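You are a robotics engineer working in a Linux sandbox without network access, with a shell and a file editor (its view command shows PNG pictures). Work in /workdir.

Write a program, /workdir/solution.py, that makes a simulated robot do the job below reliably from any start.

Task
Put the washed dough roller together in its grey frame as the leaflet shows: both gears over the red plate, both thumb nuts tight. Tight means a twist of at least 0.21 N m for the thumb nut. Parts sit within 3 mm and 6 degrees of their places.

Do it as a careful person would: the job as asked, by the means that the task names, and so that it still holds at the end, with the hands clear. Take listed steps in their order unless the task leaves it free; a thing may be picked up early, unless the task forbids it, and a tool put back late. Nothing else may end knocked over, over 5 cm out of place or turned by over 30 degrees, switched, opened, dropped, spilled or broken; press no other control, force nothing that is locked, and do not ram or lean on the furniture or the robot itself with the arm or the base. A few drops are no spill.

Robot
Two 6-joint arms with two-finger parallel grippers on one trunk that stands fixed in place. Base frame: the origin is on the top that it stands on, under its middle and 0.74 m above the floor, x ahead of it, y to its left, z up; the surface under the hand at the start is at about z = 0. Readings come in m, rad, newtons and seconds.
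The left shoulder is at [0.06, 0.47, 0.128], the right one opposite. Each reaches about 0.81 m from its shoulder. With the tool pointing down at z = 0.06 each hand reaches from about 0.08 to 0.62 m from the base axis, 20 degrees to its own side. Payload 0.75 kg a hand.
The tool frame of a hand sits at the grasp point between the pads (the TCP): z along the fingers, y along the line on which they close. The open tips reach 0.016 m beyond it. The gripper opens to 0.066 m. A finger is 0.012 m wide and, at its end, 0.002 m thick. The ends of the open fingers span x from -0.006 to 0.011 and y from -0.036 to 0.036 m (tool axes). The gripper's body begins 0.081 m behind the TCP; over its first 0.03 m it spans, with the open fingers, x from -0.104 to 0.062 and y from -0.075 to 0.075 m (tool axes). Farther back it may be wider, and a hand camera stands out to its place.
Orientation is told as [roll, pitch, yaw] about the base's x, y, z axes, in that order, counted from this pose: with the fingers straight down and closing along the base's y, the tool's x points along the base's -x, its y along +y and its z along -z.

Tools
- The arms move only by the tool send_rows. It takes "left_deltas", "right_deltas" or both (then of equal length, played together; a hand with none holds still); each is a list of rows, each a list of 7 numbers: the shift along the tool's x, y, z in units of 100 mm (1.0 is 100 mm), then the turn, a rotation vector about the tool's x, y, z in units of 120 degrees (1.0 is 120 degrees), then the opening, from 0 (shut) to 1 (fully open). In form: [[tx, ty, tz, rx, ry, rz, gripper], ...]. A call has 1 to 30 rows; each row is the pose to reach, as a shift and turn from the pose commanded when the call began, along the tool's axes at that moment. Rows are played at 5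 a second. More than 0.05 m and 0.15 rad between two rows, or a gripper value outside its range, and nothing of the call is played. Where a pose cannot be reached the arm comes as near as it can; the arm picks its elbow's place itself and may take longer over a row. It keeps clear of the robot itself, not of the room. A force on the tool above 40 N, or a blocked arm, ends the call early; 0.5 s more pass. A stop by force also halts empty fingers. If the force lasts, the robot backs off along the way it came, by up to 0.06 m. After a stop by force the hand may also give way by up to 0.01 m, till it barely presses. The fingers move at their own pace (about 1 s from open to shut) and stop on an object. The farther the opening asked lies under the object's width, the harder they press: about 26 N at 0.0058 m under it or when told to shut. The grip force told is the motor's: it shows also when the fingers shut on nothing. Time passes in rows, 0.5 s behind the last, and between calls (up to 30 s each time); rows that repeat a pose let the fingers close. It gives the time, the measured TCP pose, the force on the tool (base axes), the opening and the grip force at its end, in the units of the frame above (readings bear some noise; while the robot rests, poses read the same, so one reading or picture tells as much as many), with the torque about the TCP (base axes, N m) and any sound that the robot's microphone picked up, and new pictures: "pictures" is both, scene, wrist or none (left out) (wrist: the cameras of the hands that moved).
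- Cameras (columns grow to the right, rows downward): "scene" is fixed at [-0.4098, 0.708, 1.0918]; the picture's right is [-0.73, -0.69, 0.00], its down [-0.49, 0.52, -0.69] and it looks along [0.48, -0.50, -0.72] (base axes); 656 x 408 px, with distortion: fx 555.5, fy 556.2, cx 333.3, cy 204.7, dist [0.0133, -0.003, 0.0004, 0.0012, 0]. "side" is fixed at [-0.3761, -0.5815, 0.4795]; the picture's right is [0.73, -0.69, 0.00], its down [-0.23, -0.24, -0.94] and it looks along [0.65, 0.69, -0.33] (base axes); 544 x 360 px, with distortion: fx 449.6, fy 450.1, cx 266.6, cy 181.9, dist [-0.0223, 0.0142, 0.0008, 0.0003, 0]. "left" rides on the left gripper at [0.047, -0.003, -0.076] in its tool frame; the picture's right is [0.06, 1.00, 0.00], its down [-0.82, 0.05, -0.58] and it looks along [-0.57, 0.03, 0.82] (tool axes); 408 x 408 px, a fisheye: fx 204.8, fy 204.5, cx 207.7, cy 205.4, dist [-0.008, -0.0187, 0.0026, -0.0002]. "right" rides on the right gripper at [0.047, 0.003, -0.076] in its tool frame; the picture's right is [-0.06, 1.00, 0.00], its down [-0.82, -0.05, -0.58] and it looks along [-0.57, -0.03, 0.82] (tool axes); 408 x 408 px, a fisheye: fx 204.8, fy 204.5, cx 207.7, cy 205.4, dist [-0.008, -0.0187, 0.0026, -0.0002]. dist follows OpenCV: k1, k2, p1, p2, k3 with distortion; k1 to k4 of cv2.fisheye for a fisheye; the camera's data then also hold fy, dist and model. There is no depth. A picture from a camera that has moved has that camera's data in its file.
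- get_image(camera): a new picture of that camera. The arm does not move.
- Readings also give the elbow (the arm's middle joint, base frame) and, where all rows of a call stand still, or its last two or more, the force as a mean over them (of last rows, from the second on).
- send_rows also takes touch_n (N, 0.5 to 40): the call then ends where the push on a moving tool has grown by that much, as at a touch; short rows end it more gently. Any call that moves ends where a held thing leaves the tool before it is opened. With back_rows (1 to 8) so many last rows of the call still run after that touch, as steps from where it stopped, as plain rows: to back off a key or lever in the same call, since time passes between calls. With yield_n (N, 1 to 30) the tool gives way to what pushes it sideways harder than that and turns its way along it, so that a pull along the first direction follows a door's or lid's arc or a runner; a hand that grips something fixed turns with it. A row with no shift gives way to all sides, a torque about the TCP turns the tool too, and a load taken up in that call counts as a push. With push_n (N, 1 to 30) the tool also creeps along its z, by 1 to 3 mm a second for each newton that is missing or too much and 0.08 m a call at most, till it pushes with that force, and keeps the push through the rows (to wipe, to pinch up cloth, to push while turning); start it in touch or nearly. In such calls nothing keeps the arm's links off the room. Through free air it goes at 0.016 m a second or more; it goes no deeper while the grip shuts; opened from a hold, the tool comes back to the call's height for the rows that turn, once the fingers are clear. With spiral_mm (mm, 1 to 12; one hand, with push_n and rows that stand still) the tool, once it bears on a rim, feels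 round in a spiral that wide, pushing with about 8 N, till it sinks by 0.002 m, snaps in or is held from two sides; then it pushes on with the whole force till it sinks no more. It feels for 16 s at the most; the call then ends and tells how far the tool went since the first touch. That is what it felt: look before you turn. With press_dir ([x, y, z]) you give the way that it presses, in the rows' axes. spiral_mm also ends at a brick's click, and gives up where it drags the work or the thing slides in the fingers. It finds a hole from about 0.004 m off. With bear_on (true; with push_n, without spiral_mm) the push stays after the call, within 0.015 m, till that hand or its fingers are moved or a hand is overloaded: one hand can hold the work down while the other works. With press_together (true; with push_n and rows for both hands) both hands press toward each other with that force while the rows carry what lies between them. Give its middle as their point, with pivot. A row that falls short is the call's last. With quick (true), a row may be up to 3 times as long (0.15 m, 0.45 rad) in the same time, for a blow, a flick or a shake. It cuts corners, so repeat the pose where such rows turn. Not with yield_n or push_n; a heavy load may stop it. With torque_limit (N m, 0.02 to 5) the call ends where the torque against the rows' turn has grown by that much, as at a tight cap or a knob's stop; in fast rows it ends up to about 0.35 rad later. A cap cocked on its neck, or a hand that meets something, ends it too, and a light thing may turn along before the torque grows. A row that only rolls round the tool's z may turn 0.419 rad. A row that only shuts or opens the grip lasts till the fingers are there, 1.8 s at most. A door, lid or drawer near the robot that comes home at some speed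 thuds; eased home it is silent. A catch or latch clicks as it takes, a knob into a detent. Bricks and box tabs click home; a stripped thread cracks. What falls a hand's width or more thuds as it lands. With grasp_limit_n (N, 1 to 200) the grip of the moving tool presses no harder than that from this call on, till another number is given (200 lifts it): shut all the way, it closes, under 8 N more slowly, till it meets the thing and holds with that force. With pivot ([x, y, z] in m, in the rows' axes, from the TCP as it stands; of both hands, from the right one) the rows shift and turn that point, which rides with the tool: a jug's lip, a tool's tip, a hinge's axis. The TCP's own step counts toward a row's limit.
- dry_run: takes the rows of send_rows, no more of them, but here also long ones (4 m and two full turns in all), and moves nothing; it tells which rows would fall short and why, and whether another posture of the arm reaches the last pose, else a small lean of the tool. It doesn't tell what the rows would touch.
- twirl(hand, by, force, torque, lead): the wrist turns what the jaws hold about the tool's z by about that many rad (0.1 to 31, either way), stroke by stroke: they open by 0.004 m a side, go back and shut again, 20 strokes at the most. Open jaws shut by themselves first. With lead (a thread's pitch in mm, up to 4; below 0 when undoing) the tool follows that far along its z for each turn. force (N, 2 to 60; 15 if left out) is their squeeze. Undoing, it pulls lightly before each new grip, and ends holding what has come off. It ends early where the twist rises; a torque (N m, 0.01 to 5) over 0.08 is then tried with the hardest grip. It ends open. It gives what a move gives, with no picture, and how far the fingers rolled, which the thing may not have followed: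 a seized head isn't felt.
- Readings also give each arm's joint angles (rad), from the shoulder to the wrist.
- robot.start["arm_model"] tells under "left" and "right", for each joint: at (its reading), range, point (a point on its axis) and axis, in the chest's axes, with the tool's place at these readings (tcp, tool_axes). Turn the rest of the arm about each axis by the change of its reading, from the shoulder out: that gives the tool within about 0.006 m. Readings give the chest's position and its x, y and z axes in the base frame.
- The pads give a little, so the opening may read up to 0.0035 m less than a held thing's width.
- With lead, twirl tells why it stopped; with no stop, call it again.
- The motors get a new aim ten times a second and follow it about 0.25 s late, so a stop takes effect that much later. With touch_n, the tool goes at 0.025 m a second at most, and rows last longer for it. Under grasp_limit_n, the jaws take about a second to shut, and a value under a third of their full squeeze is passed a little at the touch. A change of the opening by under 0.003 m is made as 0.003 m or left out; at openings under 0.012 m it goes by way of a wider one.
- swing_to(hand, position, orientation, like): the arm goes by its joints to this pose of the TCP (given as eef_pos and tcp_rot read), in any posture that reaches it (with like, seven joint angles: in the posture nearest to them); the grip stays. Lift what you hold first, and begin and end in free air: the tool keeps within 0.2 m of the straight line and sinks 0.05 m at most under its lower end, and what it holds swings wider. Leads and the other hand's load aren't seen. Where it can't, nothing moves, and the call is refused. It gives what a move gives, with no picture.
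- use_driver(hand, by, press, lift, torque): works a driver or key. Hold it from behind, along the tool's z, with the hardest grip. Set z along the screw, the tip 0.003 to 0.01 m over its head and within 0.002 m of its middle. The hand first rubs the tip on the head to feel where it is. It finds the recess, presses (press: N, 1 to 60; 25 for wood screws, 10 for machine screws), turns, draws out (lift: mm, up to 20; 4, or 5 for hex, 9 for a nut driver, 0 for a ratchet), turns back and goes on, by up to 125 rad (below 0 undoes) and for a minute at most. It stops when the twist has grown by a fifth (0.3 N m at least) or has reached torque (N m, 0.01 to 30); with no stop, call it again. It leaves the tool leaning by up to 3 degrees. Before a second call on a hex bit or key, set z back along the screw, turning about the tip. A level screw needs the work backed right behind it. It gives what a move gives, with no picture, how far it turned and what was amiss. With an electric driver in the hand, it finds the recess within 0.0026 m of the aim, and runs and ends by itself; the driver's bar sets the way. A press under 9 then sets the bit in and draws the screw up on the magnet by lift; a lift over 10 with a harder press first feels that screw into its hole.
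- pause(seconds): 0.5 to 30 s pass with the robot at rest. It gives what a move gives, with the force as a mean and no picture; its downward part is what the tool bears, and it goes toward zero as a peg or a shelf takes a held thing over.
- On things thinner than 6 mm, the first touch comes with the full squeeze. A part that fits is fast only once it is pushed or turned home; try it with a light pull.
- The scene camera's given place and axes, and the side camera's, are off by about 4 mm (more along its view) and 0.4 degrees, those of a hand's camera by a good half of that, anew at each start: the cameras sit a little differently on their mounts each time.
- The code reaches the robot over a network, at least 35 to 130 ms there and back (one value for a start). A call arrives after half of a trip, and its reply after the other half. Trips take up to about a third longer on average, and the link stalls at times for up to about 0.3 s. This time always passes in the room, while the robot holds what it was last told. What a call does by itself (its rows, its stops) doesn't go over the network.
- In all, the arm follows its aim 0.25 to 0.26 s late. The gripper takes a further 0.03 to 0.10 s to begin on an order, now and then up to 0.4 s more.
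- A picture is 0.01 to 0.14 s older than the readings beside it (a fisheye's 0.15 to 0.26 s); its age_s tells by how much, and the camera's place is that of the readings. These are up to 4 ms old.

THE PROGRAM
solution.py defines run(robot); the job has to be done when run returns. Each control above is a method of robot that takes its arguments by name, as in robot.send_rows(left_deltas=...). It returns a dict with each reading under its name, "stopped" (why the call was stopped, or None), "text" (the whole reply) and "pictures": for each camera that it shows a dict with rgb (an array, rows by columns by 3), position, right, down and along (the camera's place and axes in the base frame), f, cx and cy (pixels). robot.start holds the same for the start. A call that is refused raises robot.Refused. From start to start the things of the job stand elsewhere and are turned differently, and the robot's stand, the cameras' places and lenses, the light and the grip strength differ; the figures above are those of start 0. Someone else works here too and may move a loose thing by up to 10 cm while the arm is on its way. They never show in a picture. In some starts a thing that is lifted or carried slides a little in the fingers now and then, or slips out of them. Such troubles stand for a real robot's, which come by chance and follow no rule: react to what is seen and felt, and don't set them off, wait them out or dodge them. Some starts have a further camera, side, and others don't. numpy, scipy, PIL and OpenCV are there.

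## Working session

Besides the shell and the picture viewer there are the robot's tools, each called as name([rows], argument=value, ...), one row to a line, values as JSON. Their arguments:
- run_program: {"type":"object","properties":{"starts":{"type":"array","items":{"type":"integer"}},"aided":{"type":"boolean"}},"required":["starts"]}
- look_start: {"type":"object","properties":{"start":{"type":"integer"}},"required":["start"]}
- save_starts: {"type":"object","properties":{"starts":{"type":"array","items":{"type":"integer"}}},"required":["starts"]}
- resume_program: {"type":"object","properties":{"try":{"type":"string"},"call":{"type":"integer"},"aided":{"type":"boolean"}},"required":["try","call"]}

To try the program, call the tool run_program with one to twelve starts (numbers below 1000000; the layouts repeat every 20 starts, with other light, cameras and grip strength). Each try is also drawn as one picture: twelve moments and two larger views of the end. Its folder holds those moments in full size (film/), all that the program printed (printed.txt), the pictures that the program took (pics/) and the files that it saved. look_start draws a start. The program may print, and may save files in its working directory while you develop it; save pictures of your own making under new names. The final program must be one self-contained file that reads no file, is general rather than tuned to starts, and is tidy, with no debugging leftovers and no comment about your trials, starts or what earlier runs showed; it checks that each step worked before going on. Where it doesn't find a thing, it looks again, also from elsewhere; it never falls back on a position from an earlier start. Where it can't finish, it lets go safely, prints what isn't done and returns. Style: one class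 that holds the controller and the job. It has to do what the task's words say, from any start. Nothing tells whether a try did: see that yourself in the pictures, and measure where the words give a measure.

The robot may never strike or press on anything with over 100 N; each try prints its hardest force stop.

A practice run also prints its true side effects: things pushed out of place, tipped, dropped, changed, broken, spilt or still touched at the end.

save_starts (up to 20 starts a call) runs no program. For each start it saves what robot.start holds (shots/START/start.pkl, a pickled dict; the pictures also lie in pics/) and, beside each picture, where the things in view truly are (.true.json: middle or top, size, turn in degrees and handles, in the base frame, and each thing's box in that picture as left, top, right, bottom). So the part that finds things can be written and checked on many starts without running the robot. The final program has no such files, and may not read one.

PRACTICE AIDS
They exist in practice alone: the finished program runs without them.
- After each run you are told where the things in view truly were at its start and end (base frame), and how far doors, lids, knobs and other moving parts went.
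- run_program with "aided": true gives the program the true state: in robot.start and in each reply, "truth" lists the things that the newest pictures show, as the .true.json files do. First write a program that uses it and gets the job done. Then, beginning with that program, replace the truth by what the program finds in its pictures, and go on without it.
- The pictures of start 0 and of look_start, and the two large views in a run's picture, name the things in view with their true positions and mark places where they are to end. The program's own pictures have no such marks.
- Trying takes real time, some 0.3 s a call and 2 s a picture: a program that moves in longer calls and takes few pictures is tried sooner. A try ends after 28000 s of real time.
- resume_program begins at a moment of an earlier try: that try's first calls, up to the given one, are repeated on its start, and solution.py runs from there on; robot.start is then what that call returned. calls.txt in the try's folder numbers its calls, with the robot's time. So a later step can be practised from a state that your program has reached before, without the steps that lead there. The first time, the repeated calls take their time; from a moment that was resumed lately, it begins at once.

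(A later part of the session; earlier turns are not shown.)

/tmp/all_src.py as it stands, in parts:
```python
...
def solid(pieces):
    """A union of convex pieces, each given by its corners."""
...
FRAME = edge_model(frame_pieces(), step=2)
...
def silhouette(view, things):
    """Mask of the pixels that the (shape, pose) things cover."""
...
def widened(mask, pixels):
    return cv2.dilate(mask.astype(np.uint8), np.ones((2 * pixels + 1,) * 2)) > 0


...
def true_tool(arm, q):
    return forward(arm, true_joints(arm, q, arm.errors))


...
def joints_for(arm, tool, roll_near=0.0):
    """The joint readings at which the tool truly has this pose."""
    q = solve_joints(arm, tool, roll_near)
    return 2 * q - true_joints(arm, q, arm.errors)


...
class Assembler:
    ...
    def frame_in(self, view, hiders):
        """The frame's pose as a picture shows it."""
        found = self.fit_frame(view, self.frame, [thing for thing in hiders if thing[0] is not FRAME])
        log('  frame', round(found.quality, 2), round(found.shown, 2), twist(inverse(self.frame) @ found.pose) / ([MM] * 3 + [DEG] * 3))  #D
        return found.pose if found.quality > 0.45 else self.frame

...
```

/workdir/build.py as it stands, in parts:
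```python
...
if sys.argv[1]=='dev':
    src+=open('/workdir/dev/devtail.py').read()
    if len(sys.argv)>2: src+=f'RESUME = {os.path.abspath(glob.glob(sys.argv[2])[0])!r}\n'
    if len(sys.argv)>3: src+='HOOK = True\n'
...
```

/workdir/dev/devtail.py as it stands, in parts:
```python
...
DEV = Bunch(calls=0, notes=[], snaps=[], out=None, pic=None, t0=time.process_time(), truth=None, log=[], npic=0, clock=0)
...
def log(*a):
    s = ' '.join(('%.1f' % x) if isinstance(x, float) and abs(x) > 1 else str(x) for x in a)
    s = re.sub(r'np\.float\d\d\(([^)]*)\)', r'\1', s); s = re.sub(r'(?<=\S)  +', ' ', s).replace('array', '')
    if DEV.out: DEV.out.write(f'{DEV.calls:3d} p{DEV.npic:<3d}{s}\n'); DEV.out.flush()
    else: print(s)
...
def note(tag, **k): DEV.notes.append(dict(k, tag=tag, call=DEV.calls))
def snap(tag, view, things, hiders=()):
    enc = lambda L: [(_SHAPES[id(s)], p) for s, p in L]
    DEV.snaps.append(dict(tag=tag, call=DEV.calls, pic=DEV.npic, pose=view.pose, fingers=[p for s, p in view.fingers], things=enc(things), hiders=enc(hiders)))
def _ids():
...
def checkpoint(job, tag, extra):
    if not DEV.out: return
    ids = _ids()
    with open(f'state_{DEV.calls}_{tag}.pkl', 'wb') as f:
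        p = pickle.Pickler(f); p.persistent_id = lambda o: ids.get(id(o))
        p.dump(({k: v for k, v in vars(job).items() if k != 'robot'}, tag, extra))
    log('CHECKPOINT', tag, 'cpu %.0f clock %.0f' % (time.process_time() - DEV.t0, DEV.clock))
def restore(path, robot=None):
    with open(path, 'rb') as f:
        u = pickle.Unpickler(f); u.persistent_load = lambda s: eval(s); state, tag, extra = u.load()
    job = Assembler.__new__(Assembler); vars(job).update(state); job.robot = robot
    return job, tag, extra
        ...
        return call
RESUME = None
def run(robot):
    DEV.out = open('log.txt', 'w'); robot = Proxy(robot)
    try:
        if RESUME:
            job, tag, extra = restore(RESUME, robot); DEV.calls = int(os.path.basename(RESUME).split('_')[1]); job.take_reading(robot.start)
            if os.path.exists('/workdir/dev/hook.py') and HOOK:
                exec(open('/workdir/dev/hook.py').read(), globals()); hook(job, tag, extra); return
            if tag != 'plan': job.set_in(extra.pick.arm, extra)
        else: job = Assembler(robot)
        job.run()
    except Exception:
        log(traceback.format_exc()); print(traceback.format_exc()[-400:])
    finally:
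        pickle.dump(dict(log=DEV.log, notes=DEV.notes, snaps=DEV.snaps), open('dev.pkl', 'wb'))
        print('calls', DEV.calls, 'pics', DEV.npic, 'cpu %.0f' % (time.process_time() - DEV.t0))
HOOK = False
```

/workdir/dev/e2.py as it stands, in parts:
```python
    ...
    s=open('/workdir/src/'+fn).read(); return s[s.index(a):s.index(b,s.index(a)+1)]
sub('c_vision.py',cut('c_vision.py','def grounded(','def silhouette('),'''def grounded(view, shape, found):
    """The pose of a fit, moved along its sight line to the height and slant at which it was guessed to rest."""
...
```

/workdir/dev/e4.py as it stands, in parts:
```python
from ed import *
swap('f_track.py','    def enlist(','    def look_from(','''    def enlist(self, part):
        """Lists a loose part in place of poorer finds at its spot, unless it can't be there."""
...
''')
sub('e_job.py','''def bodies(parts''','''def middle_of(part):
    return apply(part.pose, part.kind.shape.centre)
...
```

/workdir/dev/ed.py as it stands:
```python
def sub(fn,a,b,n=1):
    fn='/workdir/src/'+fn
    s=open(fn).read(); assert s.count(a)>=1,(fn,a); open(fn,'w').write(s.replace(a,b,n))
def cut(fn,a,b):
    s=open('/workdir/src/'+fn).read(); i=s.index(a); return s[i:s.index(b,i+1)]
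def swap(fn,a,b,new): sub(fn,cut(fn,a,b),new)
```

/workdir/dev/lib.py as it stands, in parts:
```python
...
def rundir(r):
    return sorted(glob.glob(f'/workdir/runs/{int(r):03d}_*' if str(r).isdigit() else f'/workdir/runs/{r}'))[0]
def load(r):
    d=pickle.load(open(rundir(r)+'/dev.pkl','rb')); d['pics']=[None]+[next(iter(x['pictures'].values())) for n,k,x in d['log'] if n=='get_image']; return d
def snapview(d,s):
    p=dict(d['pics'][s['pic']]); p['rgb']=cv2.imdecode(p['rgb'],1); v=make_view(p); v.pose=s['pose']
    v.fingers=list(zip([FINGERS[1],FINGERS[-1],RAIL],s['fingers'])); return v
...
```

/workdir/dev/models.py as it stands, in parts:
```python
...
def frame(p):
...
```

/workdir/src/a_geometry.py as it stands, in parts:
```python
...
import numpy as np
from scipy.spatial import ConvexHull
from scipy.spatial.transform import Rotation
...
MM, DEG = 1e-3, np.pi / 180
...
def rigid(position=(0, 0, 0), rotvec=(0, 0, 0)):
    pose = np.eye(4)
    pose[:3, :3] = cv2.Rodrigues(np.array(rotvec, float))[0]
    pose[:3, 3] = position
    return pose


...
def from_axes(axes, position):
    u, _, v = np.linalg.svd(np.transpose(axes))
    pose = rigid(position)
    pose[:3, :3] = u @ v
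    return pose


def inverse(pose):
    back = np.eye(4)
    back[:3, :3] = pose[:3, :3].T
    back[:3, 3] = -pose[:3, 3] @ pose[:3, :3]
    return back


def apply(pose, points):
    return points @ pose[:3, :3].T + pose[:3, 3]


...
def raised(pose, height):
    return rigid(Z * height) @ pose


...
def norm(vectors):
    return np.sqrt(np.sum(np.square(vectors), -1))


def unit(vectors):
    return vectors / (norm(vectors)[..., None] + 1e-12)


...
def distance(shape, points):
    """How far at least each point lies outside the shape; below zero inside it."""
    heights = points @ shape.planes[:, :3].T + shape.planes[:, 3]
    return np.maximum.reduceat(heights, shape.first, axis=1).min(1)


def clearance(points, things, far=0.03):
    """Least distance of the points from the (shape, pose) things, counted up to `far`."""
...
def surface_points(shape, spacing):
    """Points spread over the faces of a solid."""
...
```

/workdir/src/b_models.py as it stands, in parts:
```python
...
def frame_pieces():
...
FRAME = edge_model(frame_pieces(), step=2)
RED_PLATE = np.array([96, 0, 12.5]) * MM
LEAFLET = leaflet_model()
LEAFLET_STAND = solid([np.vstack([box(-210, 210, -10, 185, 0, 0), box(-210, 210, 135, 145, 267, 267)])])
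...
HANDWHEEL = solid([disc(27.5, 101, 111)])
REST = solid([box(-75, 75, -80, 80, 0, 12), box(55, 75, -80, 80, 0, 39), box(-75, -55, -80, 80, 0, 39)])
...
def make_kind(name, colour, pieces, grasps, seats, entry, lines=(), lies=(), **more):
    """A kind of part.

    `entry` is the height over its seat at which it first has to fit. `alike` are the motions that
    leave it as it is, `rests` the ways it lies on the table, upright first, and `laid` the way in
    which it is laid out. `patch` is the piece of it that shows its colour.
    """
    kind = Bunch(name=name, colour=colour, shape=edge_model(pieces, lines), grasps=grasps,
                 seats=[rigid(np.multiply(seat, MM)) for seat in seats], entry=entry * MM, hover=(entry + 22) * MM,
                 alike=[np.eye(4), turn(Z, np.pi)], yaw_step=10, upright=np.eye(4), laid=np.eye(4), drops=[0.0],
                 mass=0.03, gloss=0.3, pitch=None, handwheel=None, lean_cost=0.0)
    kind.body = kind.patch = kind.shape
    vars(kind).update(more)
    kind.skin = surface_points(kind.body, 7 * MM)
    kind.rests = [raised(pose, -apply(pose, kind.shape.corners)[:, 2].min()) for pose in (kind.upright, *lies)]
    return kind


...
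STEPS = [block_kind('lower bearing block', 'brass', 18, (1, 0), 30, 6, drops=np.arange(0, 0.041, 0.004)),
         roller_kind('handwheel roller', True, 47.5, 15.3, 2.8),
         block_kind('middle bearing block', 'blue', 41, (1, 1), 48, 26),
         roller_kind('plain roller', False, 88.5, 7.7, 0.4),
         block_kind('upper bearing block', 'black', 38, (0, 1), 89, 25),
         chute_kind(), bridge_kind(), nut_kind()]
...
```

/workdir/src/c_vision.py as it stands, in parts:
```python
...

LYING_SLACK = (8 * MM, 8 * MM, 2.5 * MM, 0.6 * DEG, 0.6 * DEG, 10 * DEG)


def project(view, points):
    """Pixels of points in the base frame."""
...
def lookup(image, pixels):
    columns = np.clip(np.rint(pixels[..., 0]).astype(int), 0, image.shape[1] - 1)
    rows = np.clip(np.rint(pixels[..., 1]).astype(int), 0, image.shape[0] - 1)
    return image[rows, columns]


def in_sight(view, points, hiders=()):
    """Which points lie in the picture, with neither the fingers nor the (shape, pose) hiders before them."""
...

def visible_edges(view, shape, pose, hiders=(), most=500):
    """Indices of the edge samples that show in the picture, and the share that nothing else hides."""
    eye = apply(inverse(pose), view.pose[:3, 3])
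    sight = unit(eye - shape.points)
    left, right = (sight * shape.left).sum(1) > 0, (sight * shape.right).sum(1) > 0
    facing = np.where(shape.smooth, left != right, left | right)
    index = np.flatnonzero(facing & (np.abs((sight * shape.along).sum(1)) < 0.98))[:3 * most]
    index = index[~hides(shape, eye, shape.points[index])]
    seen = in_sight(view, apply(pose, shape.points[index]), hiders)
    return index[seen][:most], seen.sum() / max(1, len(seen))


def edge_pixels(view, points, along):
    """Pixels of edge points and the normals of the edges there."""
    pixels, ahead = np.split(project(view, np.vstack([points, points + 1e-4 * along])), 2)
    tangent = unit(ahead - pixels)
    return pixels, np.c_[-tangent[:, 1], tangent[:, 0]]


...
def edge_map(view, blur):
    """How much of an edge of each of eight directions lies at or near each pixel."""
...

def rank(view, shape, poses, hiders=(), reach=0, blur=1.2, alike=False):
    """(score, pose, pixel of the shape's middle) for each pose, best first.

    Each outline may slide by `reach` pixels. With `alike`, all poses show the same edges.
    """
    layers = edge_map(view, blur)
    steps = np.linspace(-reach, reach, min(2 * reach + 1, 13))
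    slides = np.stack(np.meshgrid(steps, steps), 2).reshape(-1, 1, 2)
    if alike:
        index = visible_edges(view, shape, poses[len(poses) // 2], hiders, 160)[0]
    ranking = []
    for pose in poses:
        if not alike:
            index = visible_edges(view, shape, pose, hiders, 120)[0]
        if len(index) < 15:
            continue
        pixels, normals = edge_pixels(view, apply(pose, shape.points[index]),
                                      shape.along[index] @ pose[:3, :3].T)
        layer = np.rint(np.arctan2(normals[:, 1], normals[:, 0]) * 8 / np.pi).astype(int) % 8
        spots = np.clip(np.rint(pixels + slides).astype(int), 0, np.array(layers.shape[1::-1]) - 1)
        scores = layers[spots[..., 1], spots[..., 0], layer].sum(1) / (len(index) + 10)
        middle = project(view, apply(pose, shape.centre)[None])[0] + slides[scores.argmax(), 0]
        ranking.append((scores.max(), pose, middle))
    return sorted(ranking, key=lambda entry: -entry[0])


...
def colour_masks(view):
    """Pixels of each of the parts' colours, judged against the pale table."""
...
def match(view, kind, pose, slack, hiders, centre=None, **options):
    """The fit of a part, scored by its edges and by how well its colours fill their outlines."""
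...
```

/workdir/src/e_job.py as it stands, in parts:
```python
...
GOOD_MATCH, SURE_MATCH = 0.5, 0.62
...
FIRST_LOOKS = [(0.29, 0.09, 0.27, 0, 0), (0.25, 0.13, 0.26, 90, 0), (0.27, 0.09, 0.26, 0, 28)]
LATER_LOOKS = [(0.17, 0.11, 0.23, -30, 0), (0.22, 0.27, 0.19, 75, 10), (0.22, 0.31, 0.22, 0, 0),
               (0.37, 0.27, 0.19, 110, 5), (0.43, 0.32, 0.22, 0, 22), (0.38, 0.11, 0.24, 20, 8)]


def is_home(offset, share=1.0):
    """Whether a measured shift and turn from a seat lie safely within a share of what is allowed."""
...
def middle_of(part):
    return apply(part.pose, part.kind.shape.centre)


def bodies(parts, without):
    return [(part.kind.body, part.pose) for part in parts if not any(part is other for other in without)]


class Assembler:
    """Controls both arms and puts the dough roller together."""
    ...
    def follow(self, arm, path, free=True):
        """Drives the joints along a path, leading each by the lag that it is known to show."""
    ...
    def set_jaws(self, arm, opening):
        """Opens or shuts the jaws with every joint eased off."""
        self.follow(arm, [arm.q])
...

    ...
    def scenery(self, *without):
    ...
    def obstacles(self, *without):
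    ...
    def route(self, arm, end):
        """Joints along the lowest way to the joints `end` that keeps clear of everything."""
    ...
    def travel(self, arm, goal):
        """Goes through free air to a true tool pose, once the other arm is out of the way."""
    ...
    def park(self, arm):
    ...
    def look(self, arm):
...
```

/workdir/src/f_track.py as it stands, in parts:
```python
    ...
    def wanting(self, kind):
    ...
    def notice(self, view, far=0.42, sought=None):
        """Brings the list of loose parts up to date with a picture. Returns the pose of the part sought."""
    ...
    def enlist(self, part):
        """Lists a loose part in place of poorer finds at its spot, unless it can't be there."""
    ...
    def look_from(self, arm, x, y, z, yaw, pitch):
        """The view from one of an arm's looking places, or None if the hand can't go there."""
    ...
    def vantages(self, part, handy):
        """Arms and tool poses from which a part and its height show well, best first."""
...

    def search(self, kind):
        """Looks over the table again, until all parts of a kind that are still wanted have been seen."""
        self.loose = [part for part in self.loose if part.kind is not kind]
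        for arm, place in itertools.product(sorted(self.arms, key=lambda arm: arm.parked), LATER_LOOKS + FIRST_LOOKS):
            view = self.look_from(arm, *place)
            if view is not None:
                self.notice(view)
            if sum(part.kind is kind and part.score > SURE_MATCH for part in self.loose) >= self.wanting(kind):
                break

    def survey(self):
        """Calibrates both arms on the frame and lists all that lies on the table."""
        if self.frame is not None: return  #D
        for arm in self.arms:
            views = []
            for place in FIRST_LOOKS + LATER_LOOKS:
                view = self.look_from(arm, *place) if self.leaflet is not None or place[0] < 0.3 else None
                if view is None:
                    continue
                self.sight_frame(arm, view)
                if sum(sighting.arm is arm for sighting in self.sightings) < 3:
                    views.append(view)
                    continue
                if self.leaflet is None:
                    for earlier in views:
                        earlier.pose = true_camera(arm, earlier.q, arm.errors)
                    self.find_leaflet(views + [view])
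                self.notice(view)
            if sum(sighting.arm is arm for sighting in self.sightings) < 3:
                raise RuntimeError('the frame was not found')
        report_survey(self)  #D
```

```bash
cd /workdir/dev && cat > e5.py <<'E'
from ed import *
sub('c_vision.py','''def rank(view''','''def edge_layer(normals):
    return np.rint(np.arctan2(normals[:, 1], normals[:, 0]) * 8 / np.pi).astype(int) % 8


def rank(view''')
sub('c_vision.py','''        layer = np.rint(np.arctan2(normals[:, 1], normals[:, 0]) * 8 / np.pi).astype(int) % 8
        spots''','''        spots''')
sub('c_vision.py','spots[..., 0], layer].sum(1)','spots[..., 0], edge_layer(normals)].sum(1)')
sub('c_vision.py','''    left, right = (sight * shape.left).sum(1) > 0, (sight * shape.right).sum(1) > 0
    facing = np.where(shape.smooth, left != right, left | right)
    index = np.flatnonzero(facing & (''','''    index = np.flatnonzero(facing(shape, sight) & (''')
sub('c_vision.py','''def visible_edges(''','''def facing(shape, sight):
    """Which of the first edge samples, seen along these lines, are creases on the near side or outlines."""
    count = sight.shape[-2]
    left, right = ((sight * normals[:count]).sum(-1) > 0 for normals in (shape.left, shape.right))
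    return np.where(shape.smooth[:count], left != right, left | right)


def visible_edges(''')
s=open('/workdir/src/c_vision.py').read()
s+='''

def coloured_spots(views, colour, things, strangers):
    """Middles of the lumps of free space that all views show in a colour, largest first.

    The things hide what is behind them; the strangers are known lumps, less exactly placed.
    """
    grid = np.moveaxis(np.mgrid[-0.15:0.75:0.007, -0.8:0.8:0.007, 0.005:0.17:0.007], 0, -1)
    points = grid.reshape(-1, 3)
    shows = np.array([lookup(colour_masks(view)[colour], project(view, points))
                      & (norm(points - view.pose[:3, 3]) < 0.45) for view in views])
    index = np.flatnonzero(shows.sum(0) >= 2)
    for group, gap in ((things, 3 * MM), (strangers, 12 * MM)):
        for shape, pose in group:
            index = index[distance(shape, apply(inverse(pose), points[index])) > gap]
    seen = np.array([in_sight(view, points[index], things) & lookup(view.free, project(view, points[index]))
                     for view in views])
    hits, weights = (seen & shows[:, index]).sum(0), np.zeros(grid.shape[:3])
    near = seen & np.array([norm(points[index] - view.pose[:3, 3]) < 0.45 for view in views])
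    weights.flat[index] = hits * (hits >= np.maximum(2, 0.7 * near.sum(0)))
    labels, count = ndimage.label(weights)
    lumps = [(weights[labels == k].sum(), np.average(grid[labels == k], 0, weights[labels == k]))
             for k in range(1, count + 1)]
    log('  lumps', [(int(w), m / MM) for w, m in sorted(lumps, key=lambda lump: -lump[0])[:5]])  #D
    return [middle for weight, middle in sorted(lumps, key=lambda lump: -lump[0]) if weight > 12]


def agreement(view, kind, turns, places, blur):
    """For many poses at once: how well a part's edges and colour lie on those of the picture."""
    points, along = kind.shape.points[:160], kind.shape.along[:160]
    back = turns.transpose(0, 2, 1)
    shown = facing(kind.shape, (view.pose[:3, 3] - places) @ turns - points)
    pixels, normals = edge_pixels(view, (points @ back + places)[shown], (along @ back)[shown])
    edges = np.zeros(shown.shape)
    edges[shown] = lookup(edge_map(view, blur), pixels)[np.arange(len(pixels)), edge_layer(normals)]
    inner = (kind.patch.centre + 0.85 * (kind.spots - kind.patch.centre)) @ back + places
    filled = lookup(colour_masks(view)[kind.colour], project(view, inner.reshape(-1, 3))).reshape(len(turns), -1)
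    return edges.sum(1) / (shown.sum(1) + 10) + 0.3 * filled.mean(1)


def any_poses(views, kind, spot):
    """Likely poses of a part that lies in any way with its colour at a spot, by climbing from random ones."""
    def placed():
        return (middles - turns @ kind.patch.centre)[:, None]

    random = np.random.default_rng(0)
    turns, middles = Rotation.random(4000, random).as_matrix(), np.tile(spot, (4000, 1))
    for count, size in enumerate(np.geomspace(1, 0.12, 16)):
        scores = sum(agreement(view, kind, turns, placed(), 4 if size > 0.5 else 2) for view in views)
        best = np.arange(4000) if count == 0 else scores.reshape(-1, 10).argmax(1) + np.arange(0, len(scores), 10)
        best = best[np.argsort(-scores[best])[:int(260 * size)]]
        turns, middles = np.repeat(turns[best], 10, 0), np.repeat(middles[best], 10, 0)
        steps = random.normal(0, size, (len(turns), 6)) * (np.arange(len(turns)) % 10 > 0)[:, None]
        middles = middles + steps[:, :3] * 3.5 * MM
        turns = Rotation.from_rotvec(steps[:, 3:] * 5 * MM / kind.shape.radius).as_matrix() @ turns
    return [from_axes(axes.T, place[0]) for axes, place in zip(turns[::10], placed()[::10])]


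def locate(views, kind, spot, hiders):
    """Score and pose of a part that lies in any way with its colour at a spot."""
    found = [(0.0, None)]
    for pose in any_poses(views, kind, spot):
        scores = []
        for view in views * 2:
            result = match(view, kind, pose, FREE_SLACK, hiders)
            pose = result.pose
            scores.append((result.score, result.shown + 0.01))
        scores, shares = np.transpose(scores[len(views):])
        if clearance(apply(pose, kind.skin), hiders) > -3.5 * MM:
            found.append((np.average(scores, weights=shares), pose))
    return max(found, key=lambda entry: entry[0])
'''
open('/workdir/src/c_vision.py','w').write(s)
sub('c_vision.py','''0.6 * DEG, 10 * DEG)
''','''0.6 * DEG, 10 * DEG)
FREE_SLACK = [1.5 * MM] * 3 + [3 * DEG] * 3
''')
sub('a_geometry.py','from scipy.spatial import ConvexHull','from scipy import ndimage\nfrom scipy.spatial import ConvexHull')
sub('b_models.py','''    kind.skin = surface_points(kind.body, 7 * MM)
''','''    kind.skin = surface_points(kind.body, 7 * MM)
    kind.spots = np.random.default_rng(0).permutation(surface_points(kind.patch, 4 * MM))[:60]
''')
sub('e_job.py','''0.24, 20, 8)]
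''','''0.24, 20, 8)]
OUTER_LOOKS = [(0.42, 0.5, 0.22, 20, 22), (0.33, 0.66, 0.22, -30, 10), (0.33, 0.5, 0.22, -100, 10),
               (0.1, 0.17, 0.25, 110, 0)]
''')
swap('f_track.py','    def search(','    def survey(','''    def inspect(self, kind, spot):
        """Looks from several sides at a spot that shows a part's colour, and lists the part if it is there."""
        part, views = Bunch(kind=kind, pose=rigid(spot - kind.shape.centre), span=0.0), []
        for arm, tool in self.vantages(part, self.arms[0] if self.arms[1].parked else self.arms[1]):
            sight = unit(apply(tool, arm.mount[:3, 3]) - spot)
            if len(views) < 4 and all(sight @ unit(view.pose[:3, 3] - spot) < np.cos(25 * DEG) for view in views):
                self.travel(arm, tool)
                views.append(self.square_up(self.look(arm)))
        part.score, part.pose = locate(views, kind, spot, self.scenery()) if len(views) > 1 else (0.0, None)
        log('! inspect', kind.name, spot / MM, len(views), round(part.score, 2), part.pose is not None and (middle_of(part) / MM, part.pose[2, :3]))  #D
        for k, view in enumerate(views): snap('inspect', view, [(kind.shape, part.pose)] * (part.pose is not None), self.scenery(), k + 1 - len(views))  #D
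        if part.score > GOOD_MATCH:
            self.enlist(part)

    def square_up(self, view):
        """Corrects the place of a view by the frame, if that shows in it."""
        shift = self.frame @ inverse(self.frame_in(view, self.scenery()))
        view.pose, view.fingers = shift @ view.pose, [(shape, shift @ pose) for shape, pose in view.fingers]
        return view

    def search(self, kind):
        """Looks over the table and the frame again, until all parts of a kind that are wanted have been seen."""
        def enough(score):
            return sum(part.kind is kind and part.score > score for part in self.loose) >= self.wanting(kind)

        self.loose, views, tried = [part for part in self.loose if part.kind is not kind], [], []
        for arm in sorted(self.arms, key=lambda arm: arm.parked):
            for place in FIRST_LOOKS + LATER_LOOKS + OUTER_LOOKS:
                view = self.look_from(arm, *place)
                if view is not None:
                    views.append(self.square_up(view))
                    self.notice(view)
                if enough(SURE_MATCH):
                    return
            checkpoint(self, 'search', (kind, len(views)))  #D
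            same = bodies([part for part in self.loose if part.kind.colour == kind.colour], ())
            for spot in coloured_spots(views, kind.colour, self.obstacles(), same)[:3]:
                if not enough(GOOD_MATCH) and all(norm(spot - other) > 0.015 for other in tried):
                    tried.append(spot)
                    self.inspect(kind, spot)
            if enough(GOOD_MATCH):
                return

''')
E
python e5.py; python - <<'E'
s=open('/workdir/dev/devtail.py').read()
s=s.replace("def snap(tag, view, things, hiders=()):","def snap(tag, view, things, hiders=(), back=0):").replace("pic=DEV.npic, pose","pic=DEV.npic + back, pose")
s=s.replace("RESUME = None\n",'''RESUME = None
DROP = 0
_set_in = Assembler.set_in
def _dropping(job, arm, plan):
    if not hasattr(DEV, 'rng'): DEV.rng = np.random.default_rng(int(abs(job.frame[0, 3]) * 1e7)); DEV.dropped = set()
    key = arm.part.kind.name, job.wanting(arm.part.kind)
    if DROP and key not in DEV.dropped:
        DEV.dropped.add(key)
        if DEV.rng.random() < DROP:
            goal = raised(job.frame @ plan.seat @ plan.place.alike @ inverse(arm.held), arm.part.kind.hover)
            path = job.route(arm, joints_for(arm, goal))
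            for other in job.arms:
                if other is not arm: job.park(other)
            path = [arm.q] + path; qs = [q for a, b in zip(path, path[1:]) for q in np.linspace(a, b, 20)]
            far = DEV.rng.uniform(0, 0.11)
            k = next(k for k, q in enumerate(qs) if norm((true_tool(arm, q) - goal)[:2, 3]) <= far + 0.001)
            job.follow(arm, qs[5:k:5] + [qs[k]])
            log('! DROP', arm.part.kind.name, apply(inverse(job.frame), (arm.tool @ arm.held)[:3, 3]) / MM)
            part, arm.part = arm.part, None; job.set_jaws(arm, arm.width + 0.02); arm.part = part
            raise InterruptedError('test')
    return _set_in(job, arm, plan)
Assembler.set_in = _dropping
''')
open('/workdir/dev/devtail.py','w').write(s)
s=open('/workdir/build.py').read()
s=s.replace("    if len(sys.argv)>2: src+=f'RESUME","    if os.environ.get('DROP'): src+=f\"DROP = {os.environ['DROP']}\\n\"\n    if len(sys.argv)>2: src+=f'RESUME")
open('/workdir/build.py','w').write(s)
E
cat > t29.py <<'E'
from lib import *
import resource
job,tag,plan=restore('/workdir/runs/017_start100/state_40_plan.pkl'); d=load('017_start100')
V=[snapview(d,s) for s in d['snaps'] if s['tag']=='notice' and s['call']<=40]
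for k in (STEPS[2],STEPS[0],STEPS[4],STEPS[5],STEPS[6],STEPS[1]):
    keep=job.loose; gone=[p for p in keep if p.kind is k][0]; job.loose=[p for p in keep if p is not gone]
    t=time.time(); same=bodies([p for p in job.loose if p.kind.colour==k.colour],())
    S=coloured_spots(V,k.colour,job.obstacles(),same); print(k.name,apply(gone.pose,k.patch.centre)*1e3,'%.1fs'%(time.time()-t))
    spot=min(S,key=lambda s:norm(s-apply(gone.pose,k.patch.centre)))
    W=sorted([v for v in V if in_sight(v,spot[None],job.scenery())[0]],key=lambda v:norm(v.pose[:3,3]-spot))[:3]
    t=time.time(); sc,pose=locate(W,k,spot,job.scenery()); print('   ',sc,'%.1fs'%(time.time()-t),pose is not None and (apply(pose,k.patch.centre)*1e3,pose[2,:3],gone.pose[:2,0],pose[:2,0]))
    job.loose=keep
print(resource.getrusage(0).ru_maxrss/1e3)
E
python t29.py
```

```text
  lumps [(250, ([ 133.7 , -114.53, 25.33])), (8, ([124.75, -37. , 122.25])), (6, ([123., -51., 103.])), (4, ([130. , -44. , 127.5])), (2, ([116., -23., 82.]))]
middle bearing block [ 133.45 -113.9    20.5 ] 0.8s
    0.687797273319744 5.6s (array([ 132.1 , -112.98,   21.69]), array([-0.  ,  0.01, -1.  ]), array([-0.06,  1.  ]), array([-0.08,  1.  ]))
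  lumps [(220, ([ 447.48, -134.08, 14.04])), (54, ([ 173.81, 223.56, 90.56])), (47, ([ 576.81, 289.47, 35.23])), (36, ([ 158.78, 180.39, 88.22])), (9, ([ 190.67, -167.67, 33. ]))]
lower bearing block [ 449.61 -135.73    9.  ] 0.6s
    0.6605370784676279 5.8s (array([ 448.57, -135.97,    9.71]), array([ 0.01,  0.05,  1.  ]), array([ 0.27,  0.96]), array([ 0.29,  0.96]))
  lumps [(3779, ([ 259.11, 54.91, 78.95])), (1471, ([276.52, -30.25, 54.3 ])), (1243, ([405.13, -19.89, 34.12])), (1160, ([ 100.91, -378.97, 53.91])), (1150, ([ 101.11, 380.45, 51.39]))]
upper bearing block [ 143.12   70.49   19.  ] 1.8s
    0.6462046497457403 5.9s (array([ 142.69,   71.03,   17.25]), array([-0.02,  1.  ,  0.01]), array([ 0.59,  0.81]), array([ 0.59,  0.81]))
  lumps [(4477, ([ 350.27, -194.7 , 27.88])), (1293, ([ 393.7 , 149.95, 44.32])), (128, ([ 489.41, -118.32, 38.3 ])), (75, ([ 509.03, -124.45, 73.97])), (9, ([ 498.67, 54. , 51.67]))]
dough chute [ 355.78 -197.96   17.  ] 0.9s
    0.72953063249588 6.1s (array([ 356.85, -198.91,   14.57]), array([-0.06,  0.01,  1.  ]), array([ 0.06,  1.  ]), array([ 0.09,  0.99]))
  lumps [(3779, ([ 259.11, 54.91, 78.95])), (3578, ([412.12, -20.6 , 19.21])), (1471, ([276.52, -30.25, 54.3 ])), (1160, ([ 100.91, -378.97, 53.91])), (1150, ([ 101.11, 380.45, 51.39]))]
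bridge bar [415.02 -15.28   6.  ] 1.9s
    0.7645831075312649 6.8s (array([419.99, -19.08,   5.91]), array([ 0.  ,  0.04,  1.  ]), array([-0.05,  1.  ]), array([-0.04,  1.  ]))
  lumps [(93, ([ 165.45, 199.87, 47.68])), (54, ([ 173.81, 223.56, 90.56])), (47, ([ 576.81, 289.47, 35.23])), (36, ([ 158.78, 180.39, 88.22])), (9, ([ 190.67, -167.67, 33. ]))]
handwheel roller [ 164.53  197.11   36.  ] 0.7s
    0.0 7.2s False
501.252
```

```bash
cd /workdir/dev && cat > t30.py <<'E'
from lib import *
for run in ('017_start100','017_start102','017_start104','017_start108','017_start111','015_start45'):
    d=load(run); job,tag,plan=restore(sorted(glob.glob(rundir(run)+'/state_*_plan.pkl'),key=lambda s:int(s.split('_')[-2]))[0])
    A={'frame':[],'upper':[],'bridge':[]}
    for s in d['snaps']:
        if s['tag']=='notice' and s['call']<=40:
            v=snapview(d,s); colour_masks(v)
            sample = v.rgb[::4, ::4][v.usable[::4, ::4]]; white = np.median(sample[sample.sum(1) >= np.median(sample.sum(1))], 0)
            n=(cv2.GaussianBlur(v.rgb, (0, 0), 0.6) + 4) / (white + 4)
            for name,things in (('frame',[(FRAME,job.frame)]),('upper',[(p.kind.shape,p.pose) for p in job.loose if p.kind is STEPS[4]]),('bridge',[(p.kind.shape,p.pose) for p in job.loose if p.kind is STEPS[6]])):
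                things=[t for t in things if norm(t[1][:3,3]-v.pose[:3,3])<.35]
                m=~widened(~silhouette(v,things),2)&v.free&~v.colours['red']; A[name].append(n[m])
    for name,a in A.items():
        a=np.vstack(a); g=a.mean(1); dark=g<.54
        print(run[-3:],name,np.percentile(g,[2,10,25,50,75,90]),'b/r',np.percentile((a[:,2]/a[:,0])[dark],[10,50,90]))
E
python t30.py
```

```text
100 frame [ 0.24  0.33  0.4   0.51  0.64  0.73] b/r [ 1.01  1.09  1.12]
100 upper [ 0.21  0.24  0.31  0.34  0.46  0.48] b/r [ 0.98  1.05  1.08]
100 bridge [ 0.33  0.41  0.42  0.44  0.45  0.53] b/r [ 1.03  1.07  1.09]
102 frame [ 0.28  0.35  0.42  0.5   0.62  0.69] b/r [ 1.06  1.11  1.14]
102 upper [ 0.18  0.21  0.24  0.4   0.43  0.52] b/r [ 0.99  1.07  1.09]
102 bridge [ 0.21  0.27  0.29  0.31  0.38  0.39] b/r [ 1.05  1.08  1.11]
104 frame [ 0.3   0.37  0.44  0.53  0.66  0.73] b/r [ 1.05  1.09  1.12]
104 upper [ 0.2   0.23  0.29  0.46  0.62  0.8 ] b/r [ 0.97  1.05  1.1 ]
104 bridge [ 0.22  0.29  0.3   0.31  0.32  0.33] b/r [ 1.02  1.04  1.06]
108 frame [ 0.28  0.35  0.42  0.49  0.61  0.67] b/r [ 1.06  1.11  1.13]
108 upper [ 0.17  0.2   0.27  0.36  0.42  0.5 ] b/r [ 0.97  1.06  1.09]Traceback (most recent call last):
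  File "/workdir/dev/t30.py", line 15, in <module>
    print(run[-3:],name,np.percentile(g,[2,10,25,50,75,90]),'b/r',np.percentile((a[:,2]/a[:,0])[dark],[10,50,90]))
                        ~~~~~~~~~~~~~^^^^^^^^^^^^^^^^^^^^^^
    return _quantile_unchecked(
        a, q, axis, out, overwrite_input, method, keepdims, weights)
    return _ureduce(a,
                    func=_quantile_ureduce_func,
    ...<5 lines>...
                    overwrite_input=overwrite_input,
                    method=method)
    r = func(a, **kwargs)
    result = _quantile(arr,
                       quantiles=q,
    ...<2 lines>...
                       out=out,
                       weights=wgt)
    slices_having_nans = np.isnan(arr[-1, ...])
                                  ~~~^^^^^^^^^
IndexError: index -1 is out of bounds for axis 0 with size 0
```

```bash
cd /workdir/dev && cat > e6.py <<'E'
from ed import *
swap('c_vision.py','def coloured_spots(','def agreement(','''def coloured_spots(views, colour, things, same_colour):
    """Middles of the lumps of space between the things that the views agree to show in a colour, largest first."""
    grid = np.moveaxis(np.mgrid[-0.15:0.75:0.007, -0.8:0.8:0.007, 0.005:0.17:0.007], 0, -1)
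    points, tells, shows = grid.reshape(-1, 3), [], []
    for view in views:
        mask, pixels = colour_masks(view)[colour], project(view, points)
        free = view.free & ~widened(silhouette(view, same_colour), 3)
        tells.append(lookup(free, pixels) & (norm(points - view.pose[:3, 3]) < 0.45))
        shows.append(lookup(mask, pixels) & tells[-1])
    index = np.flatnonzero(np.sum(shows, 0) >= 2)
    for shape, pose in things:
        index = index[distance(shape, apply(inverse(pose), points[index])) > 2 * MM]
    seen = np.array([in_sight(view, points[index], things) for view in views])
    looks, hits = ((seen & np.array(votes)[:, index]).sum(0) for votes in (tells, shows))
    weights = np.zeros(grid.shape[:3])
    weights.flat[index] = np.maximum(hits - 2 * (looks - hits) - 1, 0)
    labels, count = ndimage.label(weights)
    lumps = [(weights[labels == k].sum(), np.average(grid[labels == k], 0, weights[labels == k]))
             for k in range(1, count + 1)]
    log('  lumps', [(int(w), m / MM) for w, m in sorted(lumps, key=lambda lump: -lump[0])[:5]])  #D
    return [middle for weight, middle in sorted(lumps, key=lambda lump: -lump[0]) if weight > 8]


''')
sub('c_vision.py',"np.tile(spot, (4000, 1))","random.normal(spot, 3 * MM, (4000, 3))")
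sub('c_vision.py',"if clearance(apply(pose, kind.skin), hiders) > -3.5 * MM:","if clearance(apply(pose, kind.skin), [thing for thing in hiders if thing[0] is not REST]) > -3.5 * MM:")
sub('b_models.py',"RED_PLATE = ","FRAME_WALLS = solid(frame_pieces()[4:])\nRED_PLATE = ")
sub('f_track.py','''    def inspect(self, kind, spot):
''','''    def stray_spots(self, kind, views):
        """Where the views show a part's colour, and nothing that is known accounts for it."""
        parts = self.loose + self.seated
        known = [(part.kind.patch, part.pose) for part in parts if part.kind.colour == kind.colour]
        known += [(LEAFLET_STAND, self.leaflet)] + [(REST, self.rest)] * (kind.colour in ('brass', 'black'))
        if kind.colour == 'black':
            known += [(HANDWHEEL, part.pose) for part in parts if part.kind.handwheel] + [(FRAME_WALLS, self.frame)]
        return coloured_spots(views, kind.colour, self.obstacles(), [thing for thing in known if thing[1] is not None])

    def inspect(self, kind, spot):
''')
sub('f_track.py','''        part.score, part.pose = locate(views, kind, spot, self.scenery()) if len(views) > 1 else (0.0, None)
''','''        spots = [other for other in self.stray_spots(kind, views) if norm(other - spot) < 0.04] if views else []
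        part.score, part.pose = locate(views, kind, spots[0], self.scenery()) if spots else (0.0, None)
''')
sub('f_track.py','''            same = bodies([part for part in self.loose if part.kind.colour == kind.colour], ())
            for spot in coloured_spots(views, kind.colour, self.obstacles(), same)[:3]:''','''            for spot in self.stray_spots(kind, views)[:4]:''')
E
python e6.py; sed -i 's/same=bodies.*$//; s/S=coloured_spots(V,k.colour,job.obstacles(),same)/S=job.stray_spots(k,V)/' t29.py; python t29.py
```

```text
  lumps [(154, ([ 134. , -114.23, 24.09]))]
middle bearing block [ 133.45 -113.9    20.5 ] 0.8s
    0.6942636889694682 5.8s (array([ 132.11, -113.02,   21.54]), array([ 0.  , -0.01,  1.  ]), array([-0.06,  1.  ]), array([-0.07,  1.  ]))
  lumps [(123, ([ 446.82, -134.43, 11.94]))]
lower bearing block [ 449.61 -135.73    9.  ] 0.7s
    0.66089315019846 5.8s (array([ 448.54, -135.96,    9.73]), array([ 0.  ,  0.05,  1.  ]), array([ 0.27,  0.96]), array([ 0.29,  0.96]))
  lumps [(677, ([ 101.1 , 380.47, 50.32])), (653, ([ 100.51, -378.83, 52.51])), (199, ([ 144.88, 70.15, 21.64])), (95, ([ 233.97, 61.96, 51.13])), (46, ([ 350.96, -246.54, 13.67]))]
upper bearing block [ 143.12   70.49   19.  ] 0.9s
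    0.6463476992381111 5.8s (array([ 142.69,   71.03,   17.24]), array([-0.02,  1.  ,  0.  ]), array([ 0.59,  0.81]), array([ 0.59,  0.81]))
  lumps [(3158, ([ 352.38, -195.44, 24.71]))]
dough chute [ 355.78 -197.96   17.  ] 0.8s
    0.7302132248878479 6.3s (array([ 356.85, -198.91,   14.56]), array([-0.06,  0.01,  1.  ]), array([ 0.06,  1.  ]), array([ 0.09,  0.99]))
  lumps [(2209, ([414.15, -20.42, 15.98])), (677, ([ 101.1 , 380.47, 50.32])), (653, ([ 100.51, -378.83, 52.51])), (95, ([ 233.97, 61.96, 51.13])), (46, ([ 350.96, -246.54, 13.67]))]
bridge bar [415.02 -15.28   6.  ] 1.1s
    0.7641085883969201 6.9s (array([419.99, -19.08,   5.91]), array([ 0.  ,  0.04,  1.  ]), array([-0.05,  1.  ]), array([-0.04,  1.  ]))
  lumps [(79, ([ 168.19, 207.03, 62.06])), (2, ([ 175.5, 236. , 117. ]))]
handwheel roller [ 164.53  197.11   36.  ] 0.7s
    0.7723255289702521 7.5s (array([ 165.41,  199.36,   32.84]), array([ 0.  ,  0.32,  0.95]), array([ 0.24, -0.97]), array([ 0.25, -0.97]))
501.3
```

```bash
cd /workdir && ls && wc -l src/* && cat build.py && ls runs | tail -20
```

```text
build.py
dev
pics
runs
shots
solution.py
src
start0
up.py
v
   249 src/a_geometry.py
   204 src/b_models.py
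   374 src/c_vision.py
   108 src/d_arms.py
   337 src/e_job.py
   164 src/f_track.py
   115 src/g_plan.py
   376 src/h_act.py
  1927 total
"""python build.py dev [state.pkl [hook]] | final"""
import sys,glob,re,os
src=''.join(open(f).read() for f in sorted(glob.glob('/workdir/src/[a-z]_*.py')))
if sys.argv[1]=='dev':
    src+=open('/workdir/dev/devtail.py').read()
    if os.environ.get('DROP'): src+=f"DROP = {os.environ['DROP']}\n"
    if len(sys.argv)>2: src+=f'RESUME = {os.path.abspath(glob.glob(sys.argv[2])[0])!r}\n'
    if len(sys.argv)>3: src+='HOOK = True\n'
else:
    src=''.join(l for l in src.splitlines(True) if not l.rstrip().endswith('#D'))
compile(src,'solution.py','exec'); open('/workdir/solution.py','w').write(src); print(len(src.splitlines()),'lines')
015_start46
015_start47
015_start50
015_start55
015_start57
015_start59
015_start76
016_start59
017_start100
017_start101
017_start102
017_start103
017_start104
017_start105
017_start106
017_start107
017_start108
017_start109
017_start110
017_start111
```

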